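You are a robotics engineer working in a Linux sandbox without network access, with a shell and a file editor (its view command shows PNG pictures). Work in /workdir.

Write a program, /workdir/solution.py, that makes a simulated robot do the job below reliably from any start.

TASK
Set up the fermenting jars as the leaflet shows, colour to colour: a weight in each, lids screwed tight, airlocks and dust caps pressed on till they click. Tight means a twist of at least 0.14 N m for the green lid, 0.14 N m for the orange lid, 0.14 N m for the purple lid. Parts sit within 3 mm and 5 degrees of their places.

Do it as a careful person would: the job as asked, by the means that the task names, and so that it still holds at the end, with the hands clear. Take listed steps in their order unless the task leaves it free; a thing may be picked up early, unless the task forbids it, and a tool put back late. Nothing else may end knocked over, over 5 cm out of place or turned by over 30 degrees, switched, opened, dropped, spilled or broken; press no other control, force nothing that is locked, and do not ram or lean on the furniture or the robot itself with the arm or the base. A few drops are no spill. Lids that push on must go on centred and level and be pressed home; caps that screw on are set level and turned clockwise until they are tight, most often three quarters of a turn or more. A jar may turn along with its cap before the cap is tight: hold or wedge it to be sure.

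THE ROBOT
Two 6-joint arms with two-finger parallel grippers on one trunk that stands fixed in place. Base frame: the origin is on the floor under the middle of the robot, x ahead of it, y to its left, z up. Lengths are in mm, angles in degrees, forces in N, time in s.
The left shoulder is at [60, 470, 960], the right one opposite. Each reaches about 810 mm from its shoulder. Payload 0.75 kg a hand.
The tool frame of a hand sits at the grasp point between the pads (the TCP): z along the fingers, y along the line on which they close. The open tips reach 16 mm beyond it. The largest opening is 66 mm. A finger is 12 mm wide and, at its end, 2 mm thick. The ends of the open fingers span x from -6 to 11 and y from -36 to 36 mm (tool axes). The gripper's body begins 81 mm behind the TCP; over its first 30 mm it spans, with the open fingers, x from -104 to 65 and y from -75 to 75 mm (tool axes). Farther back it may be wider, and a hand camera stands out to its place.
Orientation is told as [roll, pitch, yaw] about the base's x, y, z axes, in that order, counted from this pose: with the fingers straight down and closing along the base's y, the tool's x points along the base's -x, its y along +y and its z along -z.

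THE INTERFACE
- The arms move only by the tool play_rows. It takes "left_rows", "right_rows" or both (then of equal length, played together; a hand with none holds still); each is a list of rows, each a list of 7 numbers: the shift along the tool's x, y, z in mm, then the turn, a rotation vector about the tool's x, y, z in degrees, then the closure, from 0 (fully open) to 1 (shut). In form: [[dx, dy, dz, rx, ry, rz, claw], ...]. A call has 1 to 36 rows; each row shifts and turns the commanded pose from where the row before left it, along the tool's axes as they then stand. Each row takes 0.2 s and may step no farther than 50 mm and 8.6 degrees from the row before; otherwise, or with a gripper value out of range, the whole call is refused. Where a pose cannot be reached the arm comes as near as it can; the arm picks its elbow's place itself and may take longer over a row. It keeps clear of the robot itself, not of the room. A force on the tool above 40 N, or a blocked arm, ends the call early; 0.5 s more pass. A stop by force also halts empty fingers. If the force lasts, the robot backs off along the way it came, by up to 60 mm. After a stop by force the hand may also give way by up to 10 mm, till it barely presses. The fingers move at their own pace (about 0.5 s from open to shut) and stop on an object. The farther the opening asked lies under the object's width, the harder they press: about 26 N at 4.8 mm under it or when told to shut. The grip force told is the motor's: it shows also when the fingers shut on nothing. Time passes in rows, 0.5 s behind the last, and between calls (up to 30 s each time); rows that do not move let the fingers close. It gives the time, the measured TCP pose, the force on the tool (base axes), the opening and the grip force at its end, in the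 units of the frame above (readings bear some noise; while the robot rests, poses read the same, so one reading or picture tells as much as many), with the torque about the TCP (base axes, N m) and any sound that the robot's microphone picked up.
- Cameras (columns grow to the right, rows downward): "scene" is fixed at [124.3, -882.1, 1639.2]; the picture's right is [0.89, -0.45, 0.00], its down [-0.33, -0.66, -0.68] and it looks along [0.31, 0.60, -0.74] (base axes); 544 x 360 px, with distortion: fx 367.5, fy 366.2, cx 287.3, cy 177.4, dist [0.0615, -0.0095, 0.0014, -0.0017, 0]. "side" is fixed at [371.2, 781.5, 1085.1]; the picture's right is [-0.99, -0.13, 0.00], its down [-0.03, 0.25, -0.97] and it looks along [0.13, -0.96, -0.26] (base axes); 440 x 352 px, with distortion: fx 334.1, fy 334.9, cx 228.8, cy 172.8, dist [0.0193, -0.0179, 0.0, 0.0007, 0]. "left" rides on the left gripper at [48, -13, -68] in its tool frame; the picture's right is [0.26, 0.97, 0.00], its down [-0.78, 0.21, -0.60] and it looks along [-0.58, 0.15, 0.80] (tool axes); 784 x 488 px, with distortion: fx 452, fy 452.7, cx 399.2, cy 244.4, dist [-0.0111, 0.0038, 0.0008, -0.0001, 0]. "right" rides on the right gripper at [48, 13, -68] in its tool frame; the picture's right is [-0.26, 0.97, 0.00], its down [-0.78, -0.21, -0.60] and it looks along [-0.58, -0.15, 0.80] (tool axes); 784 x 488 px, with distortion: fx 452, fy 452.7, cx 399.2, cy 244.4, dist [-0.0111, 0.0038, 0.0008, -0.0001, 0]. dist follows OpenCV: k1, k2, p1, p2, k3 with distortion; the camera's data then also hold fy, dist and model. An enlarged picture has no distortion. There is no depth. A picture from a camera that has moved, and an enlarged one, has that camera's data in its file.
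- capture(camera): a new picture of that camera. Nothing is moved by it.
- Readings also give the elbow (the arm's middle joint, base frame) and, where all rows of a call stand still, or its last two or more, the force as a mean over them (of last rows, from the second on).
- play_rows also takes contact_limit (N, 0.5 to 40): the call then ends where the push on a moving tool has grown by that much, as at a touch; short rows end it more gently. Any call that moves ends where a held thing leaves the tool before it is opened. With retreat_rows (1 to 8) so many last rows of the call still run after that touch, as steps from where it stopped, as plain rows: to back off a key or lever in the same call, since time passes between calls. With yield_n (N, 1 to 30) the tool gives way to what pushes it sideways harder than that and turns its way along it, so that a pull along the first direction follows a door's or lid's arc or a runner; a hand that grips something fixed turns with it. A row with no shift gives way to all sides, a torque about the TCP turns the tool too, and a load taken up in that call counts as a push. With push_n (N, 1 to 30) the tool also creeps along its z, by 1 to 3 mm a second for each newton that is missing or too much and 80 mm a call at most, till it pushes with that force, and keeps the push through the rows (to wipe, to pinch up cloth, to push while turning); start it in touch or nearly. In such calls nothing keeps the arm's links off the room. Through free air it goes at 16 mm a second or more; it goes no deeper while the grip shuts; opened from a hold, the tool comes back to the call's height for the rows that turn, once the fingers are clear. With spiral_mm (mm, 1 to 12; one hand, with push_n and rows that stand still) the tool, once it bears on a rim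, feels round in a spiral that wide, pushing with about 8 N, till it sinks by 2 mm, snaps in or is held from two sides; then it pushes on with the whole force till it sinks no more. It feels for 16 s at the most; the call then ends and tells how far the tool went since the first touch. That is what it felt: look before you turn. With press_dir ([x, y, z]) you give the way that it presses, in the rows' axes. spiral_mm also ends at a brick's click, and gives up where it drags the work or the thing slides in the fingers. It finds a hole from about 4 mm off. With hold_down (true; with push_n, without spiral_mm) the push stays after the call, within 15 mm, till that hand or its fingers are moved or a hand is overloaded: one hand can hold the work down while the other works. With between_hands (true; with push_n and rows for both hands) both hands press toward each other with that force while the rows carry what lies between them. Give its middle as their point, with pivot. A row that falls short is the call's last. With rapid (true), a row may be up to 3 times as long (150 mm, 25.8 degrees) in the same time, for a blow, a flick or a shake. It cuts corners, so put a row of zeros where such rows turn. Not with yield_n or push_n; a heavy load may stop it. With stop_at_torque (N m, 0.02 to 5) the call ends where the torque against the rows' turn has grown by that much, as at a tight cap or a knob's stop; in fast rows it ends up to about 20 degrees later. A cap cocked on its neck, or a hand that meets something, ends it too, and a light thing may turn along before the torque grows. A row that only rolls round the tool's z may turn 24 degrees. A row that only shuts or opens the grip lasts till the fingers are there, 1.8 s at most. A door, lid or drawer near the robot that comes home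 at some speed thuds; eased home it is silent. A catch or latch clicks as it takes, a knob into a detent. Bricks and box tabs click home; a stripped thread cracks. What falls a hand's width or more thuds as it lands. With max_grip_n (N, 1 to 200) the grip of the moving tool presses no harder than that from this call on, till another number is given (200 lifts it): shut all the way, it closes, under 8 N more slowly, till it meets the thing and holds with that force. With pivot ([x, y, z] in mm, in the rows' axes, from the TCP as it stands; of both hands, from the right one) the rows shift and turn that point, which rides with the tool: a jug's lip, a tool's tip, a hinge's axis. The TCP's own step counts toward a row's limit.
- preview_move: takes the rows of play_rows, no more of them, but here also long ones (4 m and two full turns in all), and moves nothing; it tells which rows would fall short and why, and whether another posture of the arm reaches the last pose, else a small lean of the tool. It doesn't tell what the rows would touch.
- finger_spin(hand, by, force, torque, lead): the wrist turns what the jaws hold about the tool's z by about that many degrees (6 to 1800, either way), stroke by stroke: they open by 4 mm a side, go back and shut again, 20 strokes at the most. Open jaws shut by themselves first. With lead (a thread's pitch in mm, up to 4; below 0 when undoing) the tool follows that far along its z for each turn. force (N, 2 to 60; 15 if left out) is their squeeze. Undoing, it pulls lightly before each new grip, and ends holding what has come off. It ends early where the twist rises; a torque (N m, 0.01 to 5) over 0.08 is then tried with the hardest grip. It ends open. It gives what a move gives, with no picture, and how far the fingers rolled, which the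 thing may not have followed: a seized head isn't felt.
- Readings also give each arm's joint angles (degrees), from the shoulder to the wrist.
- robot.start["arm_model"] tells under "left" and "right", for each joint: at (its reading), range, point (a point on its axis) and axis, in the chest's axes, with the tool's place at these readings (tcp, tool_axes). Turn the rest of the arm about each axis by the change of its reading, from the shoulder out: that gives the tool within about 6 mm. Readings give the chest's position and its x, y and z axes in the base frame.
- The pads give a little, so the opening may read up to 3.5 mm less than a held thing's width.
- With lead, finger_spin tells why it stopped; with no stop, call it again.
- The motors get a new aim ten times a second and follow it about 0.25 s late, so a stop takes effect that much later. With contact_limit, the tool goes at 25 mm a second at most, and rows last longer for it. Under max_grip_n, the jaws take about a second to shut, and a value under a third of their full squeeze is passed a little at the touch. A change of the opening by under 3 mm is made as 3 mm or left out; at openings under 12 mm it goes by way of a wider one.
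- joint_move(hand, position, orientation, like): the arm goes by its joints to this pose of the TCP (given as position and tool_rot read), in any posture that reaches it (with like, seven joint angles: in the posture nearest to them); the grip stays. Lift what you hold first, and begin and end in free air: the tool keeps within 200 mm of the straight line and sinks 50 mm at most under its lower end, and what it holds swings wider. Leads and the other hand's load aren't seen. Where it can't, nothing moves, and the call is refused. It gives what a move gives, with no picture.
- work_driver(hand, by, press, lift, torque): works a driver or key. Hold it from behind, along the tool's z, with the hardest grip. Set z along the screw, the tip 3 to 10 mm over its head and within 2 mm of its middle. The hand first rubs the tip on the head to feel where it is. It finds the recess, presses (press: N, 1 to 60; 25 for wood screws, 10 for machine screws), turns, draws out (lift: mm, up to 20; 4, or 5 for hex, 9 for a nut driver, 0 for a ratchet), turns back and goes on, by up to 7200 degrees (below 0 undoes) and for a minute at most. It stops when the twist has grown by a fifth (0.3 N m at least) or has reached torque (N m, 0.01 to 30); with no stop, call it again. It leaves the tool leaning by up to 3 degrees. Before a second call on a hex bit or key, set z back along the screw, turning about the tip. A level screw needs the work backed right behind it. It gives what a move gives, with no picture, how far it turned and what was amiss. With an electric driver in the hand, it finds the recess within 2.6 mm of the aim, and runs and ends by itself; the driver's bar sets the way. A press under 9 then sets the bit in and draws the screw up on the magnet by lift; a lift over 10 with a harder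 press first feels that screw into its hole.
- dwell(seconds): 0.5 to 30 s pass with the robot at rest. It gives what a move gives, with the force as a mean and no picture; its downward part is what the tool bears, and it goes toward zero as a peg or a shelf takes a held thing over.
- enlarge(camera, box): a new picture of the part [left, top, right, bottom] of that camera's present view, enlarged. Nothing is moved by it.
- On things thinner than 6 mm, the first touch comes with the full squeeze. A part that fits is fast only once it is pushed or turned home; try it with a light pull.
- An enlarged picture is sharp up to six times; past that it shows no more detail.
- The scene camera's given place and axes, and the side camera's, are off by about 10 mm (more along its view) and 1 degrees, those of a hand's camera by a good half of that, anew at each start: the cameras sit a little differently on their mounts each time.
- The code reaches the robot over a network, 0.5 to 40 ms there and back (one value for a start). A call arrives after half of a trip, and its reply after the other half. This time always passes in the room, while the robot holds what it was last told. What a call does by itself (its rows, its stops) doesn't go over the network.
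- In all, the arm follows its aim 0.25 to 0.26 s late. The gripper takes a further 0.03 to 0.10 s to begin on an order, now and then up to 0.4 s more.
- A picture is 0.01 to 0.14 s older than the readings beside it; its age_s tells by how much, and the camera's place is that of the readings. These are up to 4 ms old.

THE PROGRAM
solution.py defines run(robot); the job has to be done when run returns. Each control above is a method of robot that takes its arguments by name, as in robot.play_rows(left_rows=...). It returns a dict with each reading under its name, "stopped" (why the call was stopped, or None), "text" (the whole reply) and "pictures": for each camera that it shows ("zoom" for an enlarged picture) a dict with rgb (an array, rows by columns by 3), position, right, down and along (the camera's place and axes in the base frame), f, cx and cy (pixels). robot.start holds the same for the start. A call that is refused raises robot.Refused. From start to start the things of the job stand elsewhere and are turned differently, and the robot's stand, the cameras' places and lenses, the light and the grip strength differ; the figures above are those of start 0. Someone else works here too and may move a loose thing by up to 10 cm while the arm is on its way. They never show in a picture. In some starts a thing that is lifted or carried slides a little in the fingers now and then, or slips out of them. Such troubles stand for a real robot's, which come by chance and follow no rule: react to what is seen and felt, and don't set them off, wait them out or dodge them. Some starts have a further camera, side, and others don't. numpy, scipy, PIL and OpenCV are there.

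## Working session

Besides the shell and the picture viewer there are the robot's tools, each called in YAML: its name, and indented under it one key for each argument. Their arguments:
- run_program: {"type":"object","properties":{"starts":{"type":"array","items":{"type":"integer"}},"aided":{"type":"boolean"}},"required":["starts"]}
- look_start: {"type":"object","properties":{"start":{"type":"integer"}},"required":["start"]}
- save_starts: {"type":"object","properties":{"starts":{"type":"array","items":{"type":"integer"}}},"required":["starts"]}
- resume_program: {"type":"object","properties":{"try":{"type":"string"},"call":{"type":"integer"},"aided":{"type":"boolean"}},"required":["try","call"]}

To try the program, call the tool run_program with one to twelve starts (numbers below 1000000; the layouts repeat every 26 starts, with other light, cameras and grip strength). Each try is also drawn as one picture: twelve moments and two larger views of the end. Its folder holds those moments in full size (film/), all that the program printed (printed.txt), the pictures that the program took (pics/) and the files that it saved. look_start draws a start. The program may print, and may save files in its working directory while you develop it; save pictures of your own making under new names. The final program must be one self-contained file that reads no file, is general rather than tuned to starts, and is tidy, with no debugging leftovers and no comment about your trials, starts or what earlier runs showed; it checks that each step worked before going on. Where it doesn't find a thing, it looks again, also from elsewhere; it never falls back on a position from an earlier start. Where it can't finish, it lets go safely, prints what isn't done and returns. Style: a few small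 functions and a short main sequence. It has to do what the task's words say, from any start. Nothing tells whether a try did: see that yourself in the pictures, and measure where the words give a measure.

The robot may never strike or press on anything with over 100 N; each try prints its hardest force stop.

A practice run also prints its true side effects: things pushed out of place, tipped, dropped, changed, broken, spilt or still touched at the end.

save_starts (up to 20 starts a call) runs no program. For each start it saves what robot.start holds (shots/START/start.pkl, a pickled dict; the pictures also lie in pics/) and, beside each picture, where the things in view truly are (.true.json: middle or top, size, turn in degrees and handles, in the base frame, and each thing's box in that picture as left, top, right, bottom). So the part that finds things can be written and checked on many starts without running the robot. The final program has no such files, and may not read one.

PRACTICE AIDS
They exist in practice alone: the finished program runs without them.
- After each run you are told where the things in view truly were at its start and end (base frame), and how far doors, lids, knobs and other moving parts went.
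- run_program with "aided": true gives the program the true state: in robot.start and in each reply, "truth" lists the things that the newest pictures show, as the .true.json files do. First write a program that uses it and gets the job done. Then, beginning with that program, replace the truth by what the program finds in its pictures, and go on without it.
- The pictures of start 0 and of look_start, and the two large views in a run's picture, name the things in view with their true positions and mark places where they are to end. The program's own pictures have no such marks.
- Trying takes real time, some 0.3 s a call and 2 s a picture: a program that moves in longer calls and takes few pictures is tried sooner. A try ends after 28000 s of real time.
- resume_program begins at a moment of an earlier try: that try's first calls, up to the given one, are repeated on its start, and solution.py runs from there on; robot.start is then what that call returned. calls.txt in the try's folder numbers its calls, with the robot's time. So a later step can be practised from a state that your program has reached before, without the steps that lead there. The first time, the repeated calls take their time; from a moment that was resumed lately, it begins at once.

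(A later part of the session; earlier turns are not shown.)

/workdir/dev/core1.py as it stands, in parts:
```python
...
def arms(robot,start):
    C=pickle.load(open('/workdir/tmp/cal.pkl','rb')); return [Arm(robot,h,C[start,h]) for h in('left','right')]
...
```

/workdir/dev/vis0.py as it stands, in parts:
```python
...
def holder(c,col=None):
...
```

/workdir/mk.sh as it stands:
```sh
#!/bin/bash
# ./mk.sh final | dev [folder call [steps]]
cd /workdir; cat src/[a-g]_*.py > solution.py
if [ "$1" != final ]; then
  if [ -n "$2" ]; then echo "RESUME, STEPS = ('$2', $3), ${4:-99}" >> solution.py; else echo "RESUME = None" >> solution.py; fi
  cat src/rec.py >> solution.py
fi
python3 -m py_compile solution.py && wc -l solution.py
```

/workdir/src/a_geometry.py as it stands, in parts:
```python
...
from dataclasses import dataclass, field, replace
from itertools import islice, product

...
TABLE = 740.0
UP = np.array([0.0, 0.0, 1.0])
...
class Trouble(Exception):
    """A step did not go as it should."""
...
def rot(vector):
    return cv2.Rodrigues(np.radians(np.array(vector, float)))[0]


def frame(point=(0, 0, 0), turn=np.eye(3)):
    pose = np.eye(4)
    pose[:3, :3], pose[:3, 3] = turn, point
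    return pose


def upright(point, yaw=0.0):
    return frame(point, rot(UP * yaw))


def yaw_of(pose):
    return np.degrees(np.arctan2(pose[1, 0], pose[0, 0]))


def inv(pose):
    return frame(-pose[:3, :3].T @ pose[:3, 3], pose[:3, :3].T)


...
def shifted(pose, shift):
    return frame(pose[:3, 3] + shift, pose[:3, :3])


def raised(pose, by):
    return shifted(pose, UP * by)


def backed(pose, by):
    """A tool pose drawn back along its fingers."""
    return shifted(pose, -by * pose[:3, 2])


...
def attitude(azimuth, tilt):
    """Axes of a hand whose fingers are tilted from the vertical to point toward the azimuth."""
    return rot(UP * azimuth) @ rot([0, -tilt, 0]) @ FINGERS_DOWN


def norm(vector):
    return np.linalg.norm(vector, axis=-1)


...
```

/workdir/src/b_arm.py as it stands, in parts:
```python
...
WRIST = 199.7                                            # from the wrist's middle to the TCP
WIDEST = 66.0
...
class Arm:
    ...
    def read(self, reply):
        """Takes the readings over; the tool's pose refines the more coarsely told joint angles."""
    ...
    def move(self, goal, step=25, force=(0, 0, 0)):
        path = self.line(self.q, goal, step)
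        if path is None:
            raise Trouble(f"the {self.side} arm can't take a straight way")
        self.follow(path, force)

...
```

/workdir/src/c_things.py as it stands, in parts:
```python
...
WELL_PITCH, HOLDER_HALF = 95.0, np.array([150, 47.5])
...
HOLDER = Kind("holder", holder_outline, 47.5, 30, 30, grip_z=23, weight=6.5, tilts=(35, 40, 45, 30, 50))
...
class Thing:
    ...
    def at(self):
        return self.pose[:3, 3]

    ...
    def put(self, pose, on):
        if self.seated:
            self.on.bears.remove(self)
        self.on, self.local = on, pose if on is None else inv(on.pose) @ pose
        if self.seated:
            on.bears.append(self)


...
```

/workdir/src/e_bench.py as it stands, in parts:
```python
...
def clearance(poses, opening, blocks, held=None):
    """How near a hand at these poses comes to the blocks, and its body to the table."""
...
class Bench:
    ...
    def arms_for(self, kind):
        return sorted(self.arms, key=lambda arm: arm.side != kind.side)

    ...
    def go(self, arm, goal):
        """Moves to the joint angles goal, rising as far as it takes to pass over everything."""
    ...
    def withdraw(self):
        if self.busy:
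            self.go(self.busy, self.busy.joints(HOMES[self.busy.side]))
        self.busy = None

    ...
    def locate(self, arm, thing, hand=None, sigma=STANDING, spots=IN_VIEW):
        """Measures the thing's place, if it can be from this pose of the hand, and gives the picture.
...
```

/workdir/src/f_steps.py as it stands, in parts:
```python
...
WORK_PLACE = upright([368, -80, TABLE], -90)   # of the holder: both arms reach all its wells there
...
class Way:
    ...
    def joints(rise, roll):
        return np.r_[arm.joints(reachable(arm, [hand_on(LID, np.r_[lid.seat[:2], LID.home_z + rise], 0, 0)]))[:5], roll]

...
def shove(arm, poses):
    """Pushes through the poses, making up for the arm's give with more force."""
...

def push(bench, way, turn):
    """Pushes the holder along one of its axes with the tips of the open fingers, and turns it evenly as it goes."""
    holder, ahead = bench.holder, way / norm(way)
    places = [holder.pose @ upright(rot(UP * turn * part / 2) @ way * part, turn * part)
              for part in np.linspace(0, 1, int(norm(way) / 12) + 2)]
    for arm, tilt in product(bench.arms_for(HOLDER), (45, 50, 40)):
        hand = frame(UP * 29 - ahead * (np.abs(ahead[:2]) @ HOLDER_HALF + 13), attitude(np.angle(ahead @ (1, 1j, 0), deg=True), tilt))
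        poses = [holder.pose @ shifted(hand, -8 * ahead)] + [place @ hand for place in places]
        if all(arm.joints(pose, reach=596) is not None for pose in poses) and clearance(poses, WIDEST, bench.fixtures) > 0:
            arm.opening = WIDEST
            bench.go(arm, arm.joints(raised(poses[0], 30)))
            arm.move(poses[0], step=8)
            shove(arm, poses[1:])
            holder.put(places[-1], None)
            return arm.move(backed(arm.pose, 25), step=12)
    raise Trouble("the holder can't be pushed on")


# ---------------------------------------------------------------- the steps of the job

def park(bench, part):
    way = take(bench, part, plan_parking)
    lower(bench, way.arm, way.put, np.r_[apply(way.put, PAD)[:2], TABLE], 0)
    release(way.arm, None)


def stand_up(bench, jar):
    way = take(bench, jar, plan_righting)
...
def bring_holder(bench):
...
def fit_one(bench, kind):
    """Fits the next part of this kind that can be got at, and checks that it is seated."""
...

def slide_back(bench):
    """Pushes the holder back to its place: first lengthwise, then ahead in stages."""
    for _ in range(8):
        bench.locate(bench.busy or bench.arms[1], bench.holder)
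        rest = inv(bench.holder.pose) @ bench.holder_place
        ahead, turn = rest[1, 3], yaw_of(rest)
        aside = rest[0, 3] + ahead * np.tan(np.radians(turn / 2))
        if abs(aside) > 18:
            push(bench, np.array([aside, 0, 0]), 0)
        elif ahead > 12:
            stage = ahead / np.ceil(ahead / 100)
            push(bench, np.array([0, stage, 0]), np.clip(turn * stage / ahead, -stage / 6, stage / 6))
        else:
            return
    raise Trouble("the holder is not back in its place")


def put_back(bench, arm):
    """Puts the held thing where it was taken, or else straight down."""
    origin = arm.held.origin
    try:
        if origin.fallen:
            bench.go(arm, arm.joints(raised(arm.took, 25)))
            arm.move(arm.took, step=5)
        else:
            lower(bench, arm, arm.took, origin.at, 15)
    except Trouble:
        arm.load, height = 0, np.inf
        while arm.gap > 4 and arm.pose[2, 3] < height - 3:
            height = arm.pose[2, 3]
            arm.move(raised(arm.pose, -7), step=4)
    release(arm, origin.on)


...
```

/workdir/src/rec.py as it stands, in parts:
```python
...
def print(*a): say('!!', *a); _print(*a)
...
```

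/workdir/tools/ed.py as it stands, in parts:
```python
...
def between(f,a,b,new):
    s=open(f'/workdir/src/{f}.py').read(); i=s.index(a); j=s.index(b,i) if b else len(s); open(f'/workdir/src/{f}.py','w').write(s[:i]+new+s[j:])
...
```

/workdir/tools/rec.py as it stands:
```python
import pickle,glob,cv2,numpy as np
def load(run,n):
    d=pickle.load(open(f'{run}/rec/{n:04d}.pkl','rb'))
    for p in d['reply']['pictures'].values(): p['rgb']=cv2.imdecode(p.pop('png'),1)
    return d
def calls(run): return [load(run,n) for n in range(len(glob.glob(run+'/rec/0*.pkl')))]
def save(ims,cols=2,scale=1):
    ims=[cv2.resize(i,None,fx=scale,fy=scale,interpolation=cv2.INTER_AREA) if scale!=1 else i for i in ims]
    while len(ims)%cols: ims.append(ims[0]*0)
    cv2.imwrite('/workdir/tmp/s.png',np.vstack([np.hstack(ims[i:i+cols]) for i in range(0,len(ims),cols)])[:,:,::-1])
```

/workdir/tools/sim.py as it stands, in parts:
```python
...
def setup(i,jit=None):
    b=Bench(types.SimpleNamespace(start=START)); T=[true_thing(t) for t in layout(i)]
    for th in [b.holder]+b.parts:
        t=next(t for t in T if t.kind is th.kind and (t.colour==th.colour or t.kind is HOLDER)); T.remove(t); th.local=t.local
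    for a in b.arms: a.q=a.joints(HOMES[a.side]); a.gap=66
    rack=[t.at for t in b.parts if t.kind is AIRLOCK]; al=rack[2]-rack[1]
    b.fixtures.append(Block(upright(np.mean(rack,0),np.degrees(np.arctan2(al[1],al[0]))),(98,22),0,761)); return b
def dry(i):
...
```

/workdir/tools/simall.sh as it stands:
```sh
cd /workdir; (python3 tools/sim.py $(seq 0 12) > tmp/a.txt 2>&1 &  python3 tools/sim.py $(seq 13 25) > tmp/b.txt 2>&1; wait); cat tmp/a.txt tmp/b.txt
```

```bash
cd /workdir && timeout 570 bash tools/simall.sh | cut -c1-230
```

```text
0 ok 27s {'calls': 378, 'rows': 3054, 'pics': 69} ['park ww 42', 'park pd 21', 'park od 100', 'holder w16 right']
1 ok 22s {'calls': 398, 'rows': 3083, 'pics': 74} ['park ww 21', 'park ww 20', 'park ww 34', 'park pl 28', 'holder w16 right', 'weight for the green jar by left']
2 ok 24s {'calls': 376, 'rows': 3007, 'pics': 69} ['park pd 69', 'park od 48', 'holder w16 right']
3 ok 18s {'calls': 388, 'rows': 3048, 'pics': 71} ['park ww 24', 'park ww 32', 'park od 54', 'holder w16 right']
4 ok 18s {'calls': 390, 'rows': 3022, 'pics': 72} ['park ww 125', 'park pl 36', 'park od 67', 'holder w16 right']
5 ok 24s {'calls': 370, 'rows': 2923, 'pics': 68} ['park ww 37', 'park od 108', 'holder w16 right']
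6 ok 25s {'calls': 392, 'rows': 3139, 'pics': 69} ['park pl 42', 'park pd 38', 'park od 115', 'holder w33 right']
7 ok 28s {'calls': 384, 'rows': 3132, 'pics': 72} ['park ww 31', 'park ww 40', 'park od 110', 'holder w16 right']
8 ok 23s {'calls': 379, 'rows': 3058, 'pics': 69} ['park ww 63', 'park pl 36', 'park od 176', 'holder w16 right', 'weight for the green jar by left']
9 ok 22s {'calls': 363, 'rows': 2978, 'pics': 67} ['park pl 60', 'holder w16 right', 'weight for the green jar by left']
10 ok 20s {'calls': 356, 'rows': 2937, 'pics': 66} ['park ww 44', 'holder w16 right', 'weight for the green jar by left']
11 ok 26s {'calls': 393, 'rows': 3088, 'pics': 71} ['park ww 93', 'park pd 55', 'park od 90', 'holder w16 right']
12 ok 19s {'calls': 351, 'rows': 2856, 'pics': 65} ['park ww 133', 'holder w16 right', 'weight for the green jar by left']
13 ok 25s {'calls': 385, 'rows': 2988, 'pics': 70} ['park ww 30', 'park pl 37', 'park od 86', 'holder w16 right']
14 ok 24s {'calls': 362, 'rows': 2855, 'pics': 68} ['park ww 25', 'park pl 72', 'holder w33 right', 'weight for the green jar by left']
15 ok 27s {'calls': 390, 'rows': 3151, 'pics': 71} ['park ww 40', 'park od 57', 'park gd 36', 'holder w16 right']
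16 ok 25s {'calls': 404, 'rows': 3196, 'pics': 73} ['park ww 21', 'park ww 17', 'park pd 72', 'park od 24', 'holder w33 right']
17 ok 21s {'calls': 393, 'rows': 3113, 'pics': 71} ['park ww 17', 'park pd 25', 'park gd 16', 'holder w16 right']
18 FAIL slide: Trouble("the holder can't be pushed on") 24s {'calls': 373, 'rows': 2929, 'pics': 70} ['park ww 15', 'park ww 42', 'park pl 77', 'holder w16 right', 'weight for the green jar by left']
19 ok 25s {'calls': 373, 'rows': 3032, 'pics': 69} ['park ww 85', 'park od 32', 'holder w16 right']
20 ok 22s {'calls': 382, 'rows': 3008, 'pics': 70} ['park ww 38', 'park ww 17', 'park pl 96', 'holder w16 right', 'weight for the green jar by left']
21 ok 25s {'calls': 373, 'rows': 3049, 'pics': 70} ['park pd 50', 'park od 133', 'holder w16 right']
22 ok 25s {'calls': 390, 'rows': 3092, 'pics': 71} ['park ww 12', 'park pd 12', 'park od 127', 'holder w16 right']
23 ok 24s {'calls': 377, 'rows': 3042, 'pics': 69} ['park ww 66', 'park pl 123', 'holder w16 right']
24 ok 27s {'calls': 390, 'rows': 3037, 'pics': 72} ['park ww 21', 'park ww 31', 'park pd 152', 'park od 28', 'holder w16 right']
25 ok 26s {'calls': 409, 'rows': 3143, 'pics': 75} ['park ww 19', 'park ww 20', 'park ww 30', 'park od 32', 'park gd 18', 'holder w16 right']
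```

```bash
cd /workdir && cat > tmp/d6.py <<'E'
import sys; sys.path.insert(0,'/workdir/tools')
exec(open('/workdir/tools/sim.py').read().split("if __name__")[0])
for i in range(26):
    b=setup(i); print(i,b.holder.at.round(),round(yaw_of(b.holder.pose)),end=' | ')
print()
b=setup(18); place=b.holder.pose
_push=push
def push(bench,way,turn):
    print('push',bench.holder.at.round(),round(yaw_of(bench.holder.pose)),way.round(),round(turn,1)); _push(bench,way,turn)
dry(18)
E
python3 tmp/d6.py 2>&1 | cut -c1-1200
```

```text
0 [ 630. -124.  740.] -107 | 1 [600. -42. 740.] -104 | 2 [ 592. -162.  740.] -92 | 3 [ 613. -135.  740.] -80 | 4 [ 626. -133.  740.] -87 | 5 [ 574. -119.  740.] -86 | 6 [ 631. -133.  740.] -75 | 7 [ 570. -121.  740.] -96 | 8 [ 566. -145.  740.] -89 | 9 [601. -60. 740.] -92 | 10 [627. -67. 740.] -92 | 11 [ 634. -170.  740.] -83 | 12 [587. -74. 740.] -89 | 13 [ 625. -124.  740.] -99 | 14 [608. -51. 740.] -80 | 15 [ 601. -128.  740.] -84 | 16 [ 626. -140.  740.] -69 | 17 [ 633. -148.  740.] -88 | 18 [622. -60. 740.] -110 | 19 [ 575. -134.  740.] -94 | 20 [583. -46. 740.] -101 | 21 [ 600. -125.  740.] -99 | 22 [ 632. -162.  740.] -105 | 23 [ 626. -128.  740.] -86 | 24 [ 561. -150.  740.] -88 | 25 [ 599. -166.  740.] -102 | 
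push [368. -80. 740.] -90 [-65.   0.   0.] 0
push [368. -15. 740.] -90 [ 0. 85.  0.] -6.7
push [453. -20. 740.] -97 [ 0. 86.  0.] -6.7
push [538. -35. 740.] -103 [ 0. 88.  0.] -6.7
18 FAIL slide: Trouble("the holder can't be pushed on") 17s {'calls': 373, 'rows': 2929, 'pics': 70} ['park ww 15', 'park ww 42', 'park pl 77', 'holder w16 right', 'weight for the green jar by left']
```

```bash
cd /workdir && cat > tmp/d7.py <<'E'
import sys; sys.path.insert(0,'/workdir/tools')
exec(open('/workdir/tools/sim.py').read().split("if __name__")[0])
b=setup(18)
for x,y,yaw in [(622,-60,-110),(635,-40,-110),(635,-40,-70),(640,-40,-100),(640,-40,-90),(640,-170,-110),(640,-170,-70),(640,-100,-112)]:
    P=upright([x,y,TABLE],yaw); out=[]
    for arm,tilt in product(b.arms[::-1],(40,45,50,55,60,65)):
        ahead=np.array([0,1.,0])
        hand = frame(UP * 29 - ahead * (np.abs(ahead[:2]) @ HOLDER_HALF + 13), attitude(np.angle(ahead @ (1, 1j, 0), deg=True), tilt))
        p=P@hand; q=arm.joints(p,reach=605)
        w=norm(backed(p,WRIST)[:3,3]-arm.shoulder[:3,3])
        out.append(f"{arm.side[0]}{tilt}:{w:.0f}{'' if q is not None else 'x'}/{clearance([p],66,b.fixtures):.0f}")
    print(x,y,yaw,' '.join(out))
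E
python3 tmp/d7.py
```

```text
622 -60 -110 r40:612x/25 r45:609x/23 r50:606x/15 r55:605x/8 r60:605x/0 r65:605x/-7 l40:605x/25 l45:595x/23 l50:586x/15 l55:579/8 l60:573/0 l65:569/-7
635 -40 -110 r40:636x/25 r45:632x/23 r50:630x/15 r55:629x/8 r60:628x/0 r65:629x/-7 l40:598x/25 l45:588/23 l50:579/15 l55:571/8 l60:566/0 l65:561/-7
635 -40 -70 r40:541/25 r45:530/23 r50:521/15 r55:513/8 r60:507x/0 r65:503x/-7 l40:700x/25 l45:697x/23 l50:696x/15 l55:695x/8 l60:695x/0 l65:695x/-7
640 -40 -100 r40:609x/25 r45:603x/23 r50:599x/15 r55:596x/8 r60:594x/0 r65:593x/-7 l40:620x/25 l45:611x/23 l50:604x/15 l55:597x/8 l60:593x/0 l65:590x/-7
640 -40 -90 r40:583/25 r45:575/23 r50:568/15 r55:563/8 r60:560/0 r65:558/-7 l40:644x/25 l45:637x/23 l50:631x/15 l55:627x/8 l60:623x/0 l65:621x/-7
640 -170 -110 r40:544/25 r45:540/23 r50:536/15 r55:533/8 r60:532/0 r65:531/-7 l40:703x/25 l45:694x/23 l50:685x/15 l55:678x/8 l60:672x/0 l65:668x/-7
640 -170 -70 r40:468x/25 r45:456x/23 r50:447x/15 r55:438x/8 r60:432x/0 r65:428x/-7 l40:812x/25 l45:811x/23 l50:810x/15 l55:810x/8 l60:810x/0 l65:811x/-7
640 -100 -112 r40:600x/25 r45:596x/23 r50:594x/15 r55:592x/8 r60:591x/0 r65:592x/-7 l40:644x/25 l45:634x/23 l50:625x/15 l55:617x/8 l60:611x/0 l65:607x/-7
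```

```bash
cd /workdir && python3 - <<'E'
import sys; sys.path.insert(0,'tools'); from ed import *
between(F,"def push(bench","# ---------------------------------------------------------------- the steps of the job",'''def push(bench, way, turn):
    """Pushes the holder along one of its axes with the tips of the open fingers, turning it evenly as it goes.

    It goes as far as an arm reaches, and tells whether that was any way at all.
    """
    holder, ahead, options = bench.holder, way / norm(way), []
    places = [holder.pose @ upright(rot(UP * turn * part / 2) @ way * part, turn * part)
              for part in np.linspace(0, 1, int(norm(way) / 12) + 2)]
    for arm, tilt in product(bench.arms_for(HOLDER), (45, 50, 40, 55, 36)):
        axes = attitude(np.degrees(np.arctan2(ahead[1], ahead[0])), tilt)
        hand = frame(UP * 29 - ahead * (np.abs(ahead[:2]) @ HOLDER_HALF + 13), axes)
        before = holder.pose @ shifted(hand, -8 * ahead)
        free = lambda pose: arm.joints(pose, reach=597) is not None and clearance([pose], WIDEST, bench.fixtures) > 0
        options.append((arm, list(takewhile(free, [raised(before, 30), before, *(place @ hand for place in places)]))))
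    arm, poses = max(options, key=lambda option: len(option[1]))
    if len(poses) < 4:
        return False
    arm.opening = WIDEST
    bench.go(arm, arm.joints(poses[0]))
    arm.move(poses[1], step=8)
    shove(arm, poses[2:])
    holder.put(places[len(poses) - 3], None)
    arm.move(backed(arm.pose, 25), step=12)
    return True


''')
between(F,"def slide_back","def put_back",'''def slide_back(bench):
    """Pushes the holder back to its place: first lengthwise, then ahead in stages."""
    for _ in range(8):
        bench.locate(bench.busy or bench.arms[1], bench.holder)
        rest = inv(bench.holder.pose) @ bench.holder_place
        ahead, turn = rest[1, 3], yaw_of(rest)
        aside = rest[0, 3] + ahead * np.tan(np.radians(turn / 2))
        stage = ahead / max(1, np.ceil(ahead / 100))
        if abs(aside) > 18 and push(bench, np.array([aside, 0, 0]), 0):
            continue
        if ahead < 12 or not push(bench, np.array([0, stage, 0]), np.clip(turn * stage / ahead, -stage / 6, stage / 6)):
            break
    if norm(bench.holder.at - bench.holder_place[:3, 3]) > 40:
        raise Trouble("the holder is not back in its place")


''')
sub(A,"from itertools import islice, product","from itertools import islice, product, takewhile")
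E
cat > tmp/d8.py <<'E'
import sys; sys.path.insert(0,'/workdir/tools')
exec(open('/workdir/tools/sim.py').read().split("if __name__")[0])
b=setup(18); bring_holder(b)
for p in b.parts: fit_one(b,p.kind)
rng=np.random.default_rng(0)
L=[(622,-60,-110),(635,-40,-110),(635,-40,-70),(640,-40,-100),(640,-40,-90),(640,-170,-110),(640,-170,-70),(640,-100,-112),(700,-100,-90),(720,-40,-90),(500,-200,-75),(600,30,-100),(600,-250,-80),(480,-100,-110)]
for x,y,yaw in L:
    b.holder.put(WORK_PLACE,None); b.holder_place=upright([x,y,TABLE],yaw)
    try: slide_back(b); r='ok'
    except Trouble as e: r=str(e)
    print(x,y,yaw,r,(b.holder.at-b.holder_place[:3,3]).round(),round(yaw_of(b.holder.pose)-yaw))
    b.withdraw()
E
python3 tmp/d8.py
```

```text
622 -60 -110 ok [-0. -0.  0.] 0
635 -40 -110 ok [-0. -0.  0.] 0
635 -40 -70 ok [-2.  7.  0.] 0
640 -40 -100 ok [-34.   6.   0.] 1
640 -40 -90 ok [0. 0. 0.] 0
640 -170 -110 ok [-0. -0.  0.] 0
640 -170 -70 ok [-0.  0.  0.] 0
640 -100 -112 ok [-22.   8.   0.] 2
700 -100 -90 ok [ 0. -0.  0.] 0
720 -40 -90 the holder is not back in its place [-55.   0.   0.] 0
500 -200 -75 ok [-0.  0.  0.] 0
600 30 -100 ok [-0. -0.  0.] 0
600 -250 -80 the holder is not back in its place [-155.  -18.    0.] -7
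480 -100 -110 ok [-0.  1.  0.] 1
```

```bash
cd /workdir/tools && timeout 400 python3 t2.py 0 3 2>&1 | cut -c1-260 | tail -12; cd /workdir && ./mk.sh dev && cp solution.py bak/025.py
```

```text
8_start0 38s missing [] gauge [-2.58 -0.39] 0.06 sightings 67 67 holder yaw err -0.45
    oh:0.6/6 gl:0.7/2 ol:0.7/3 pl:0.3/3 gd:0.3/3 od:0.2/4 pd:0.1/5 ga:1.1/3 oa:0.6/3 pa:0.8/2 gj:0.1/4 oj:0.7/3 pj:0.1/7 ww:1.1/6 ww:0.6/7 ww:1.0/6
    [-0.01  0.49 -0.03  0.1  -0.65 -1.48  0.4  -0.38 -0.66 -0.05 -0.49  0.    0.66  0.23 -0.19  0.2   0.32  0.02]
    [ 0.22  0.43 -0.7  -0.91 -0.02 -6.78 -0.52  0.4  -0.37  0.06  0.03  0.02  0.03 -0.05  0.13 -0.2   0.34 -0.12]
_start10 36s missing [] gauge [-1.5   1.04] -0.34 sightings 58 62 holder yaw err 0.11
    oh:0.9/5 gl:0.5/4 ol:0.5/5 pl:0.7/4 gd:0.2/2 od:0.1/5 pd:0.1/4 ga:0.4/2 oa:0.3/2 pa:0.4/2 gj:0.5/4 oj:0.6/1 pj:0.6/5 ww:0.5/6 ww:0.3/3 ww:0.8/4
    [ 0.22  0.83  0.05 -1.2   0.    2.9   0.3   0.45  1.14 -0.02 -0.66 -0.02  0.45  0.12  0.05  0.14  0.24 -0.05]
    [ 0.62 -0.01  0.42 -0.92 -1.85 -1.94 -0.4  -0.48  1.12 -0.11 -0.12  0.07  0.4  -0.11  0.2  -0.15  0.25 -0.03]
_start14 38s missing [] gauge [-1.93 -1.84] 0.58 sightings 72 73 holder yaw err -0.2
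    oh:0.0/6 gl:0.4/4 ol:0.7/6 pl:0.4/4 gd:0.3/3 od:0.6/6 pd:0.4/2 ga:0.8/3 oa:0.6/4 pa:0.6/3 gj:0.4/4 oj:0.8/2 pj:0.3/5 ww:0.6/7 ww:0.5/7 ww:0.4/6
    [ 0.57  0.54 -0.27 -0.29 -1.87  2.64 -1.05  1.64 -0.78 -0.13 -0.38 -0.06  0.75  0.39 -0.22  0.17  0.17 -0.05]
    [-1.12  0.07  0.64  2.35  0.21 -2.39  1.07 -1.61  2.04  0.17 -0.18 -0.12  0.47 -0.07  0.17 -0.13  0.3  -0.04]
1605 solution.py
```

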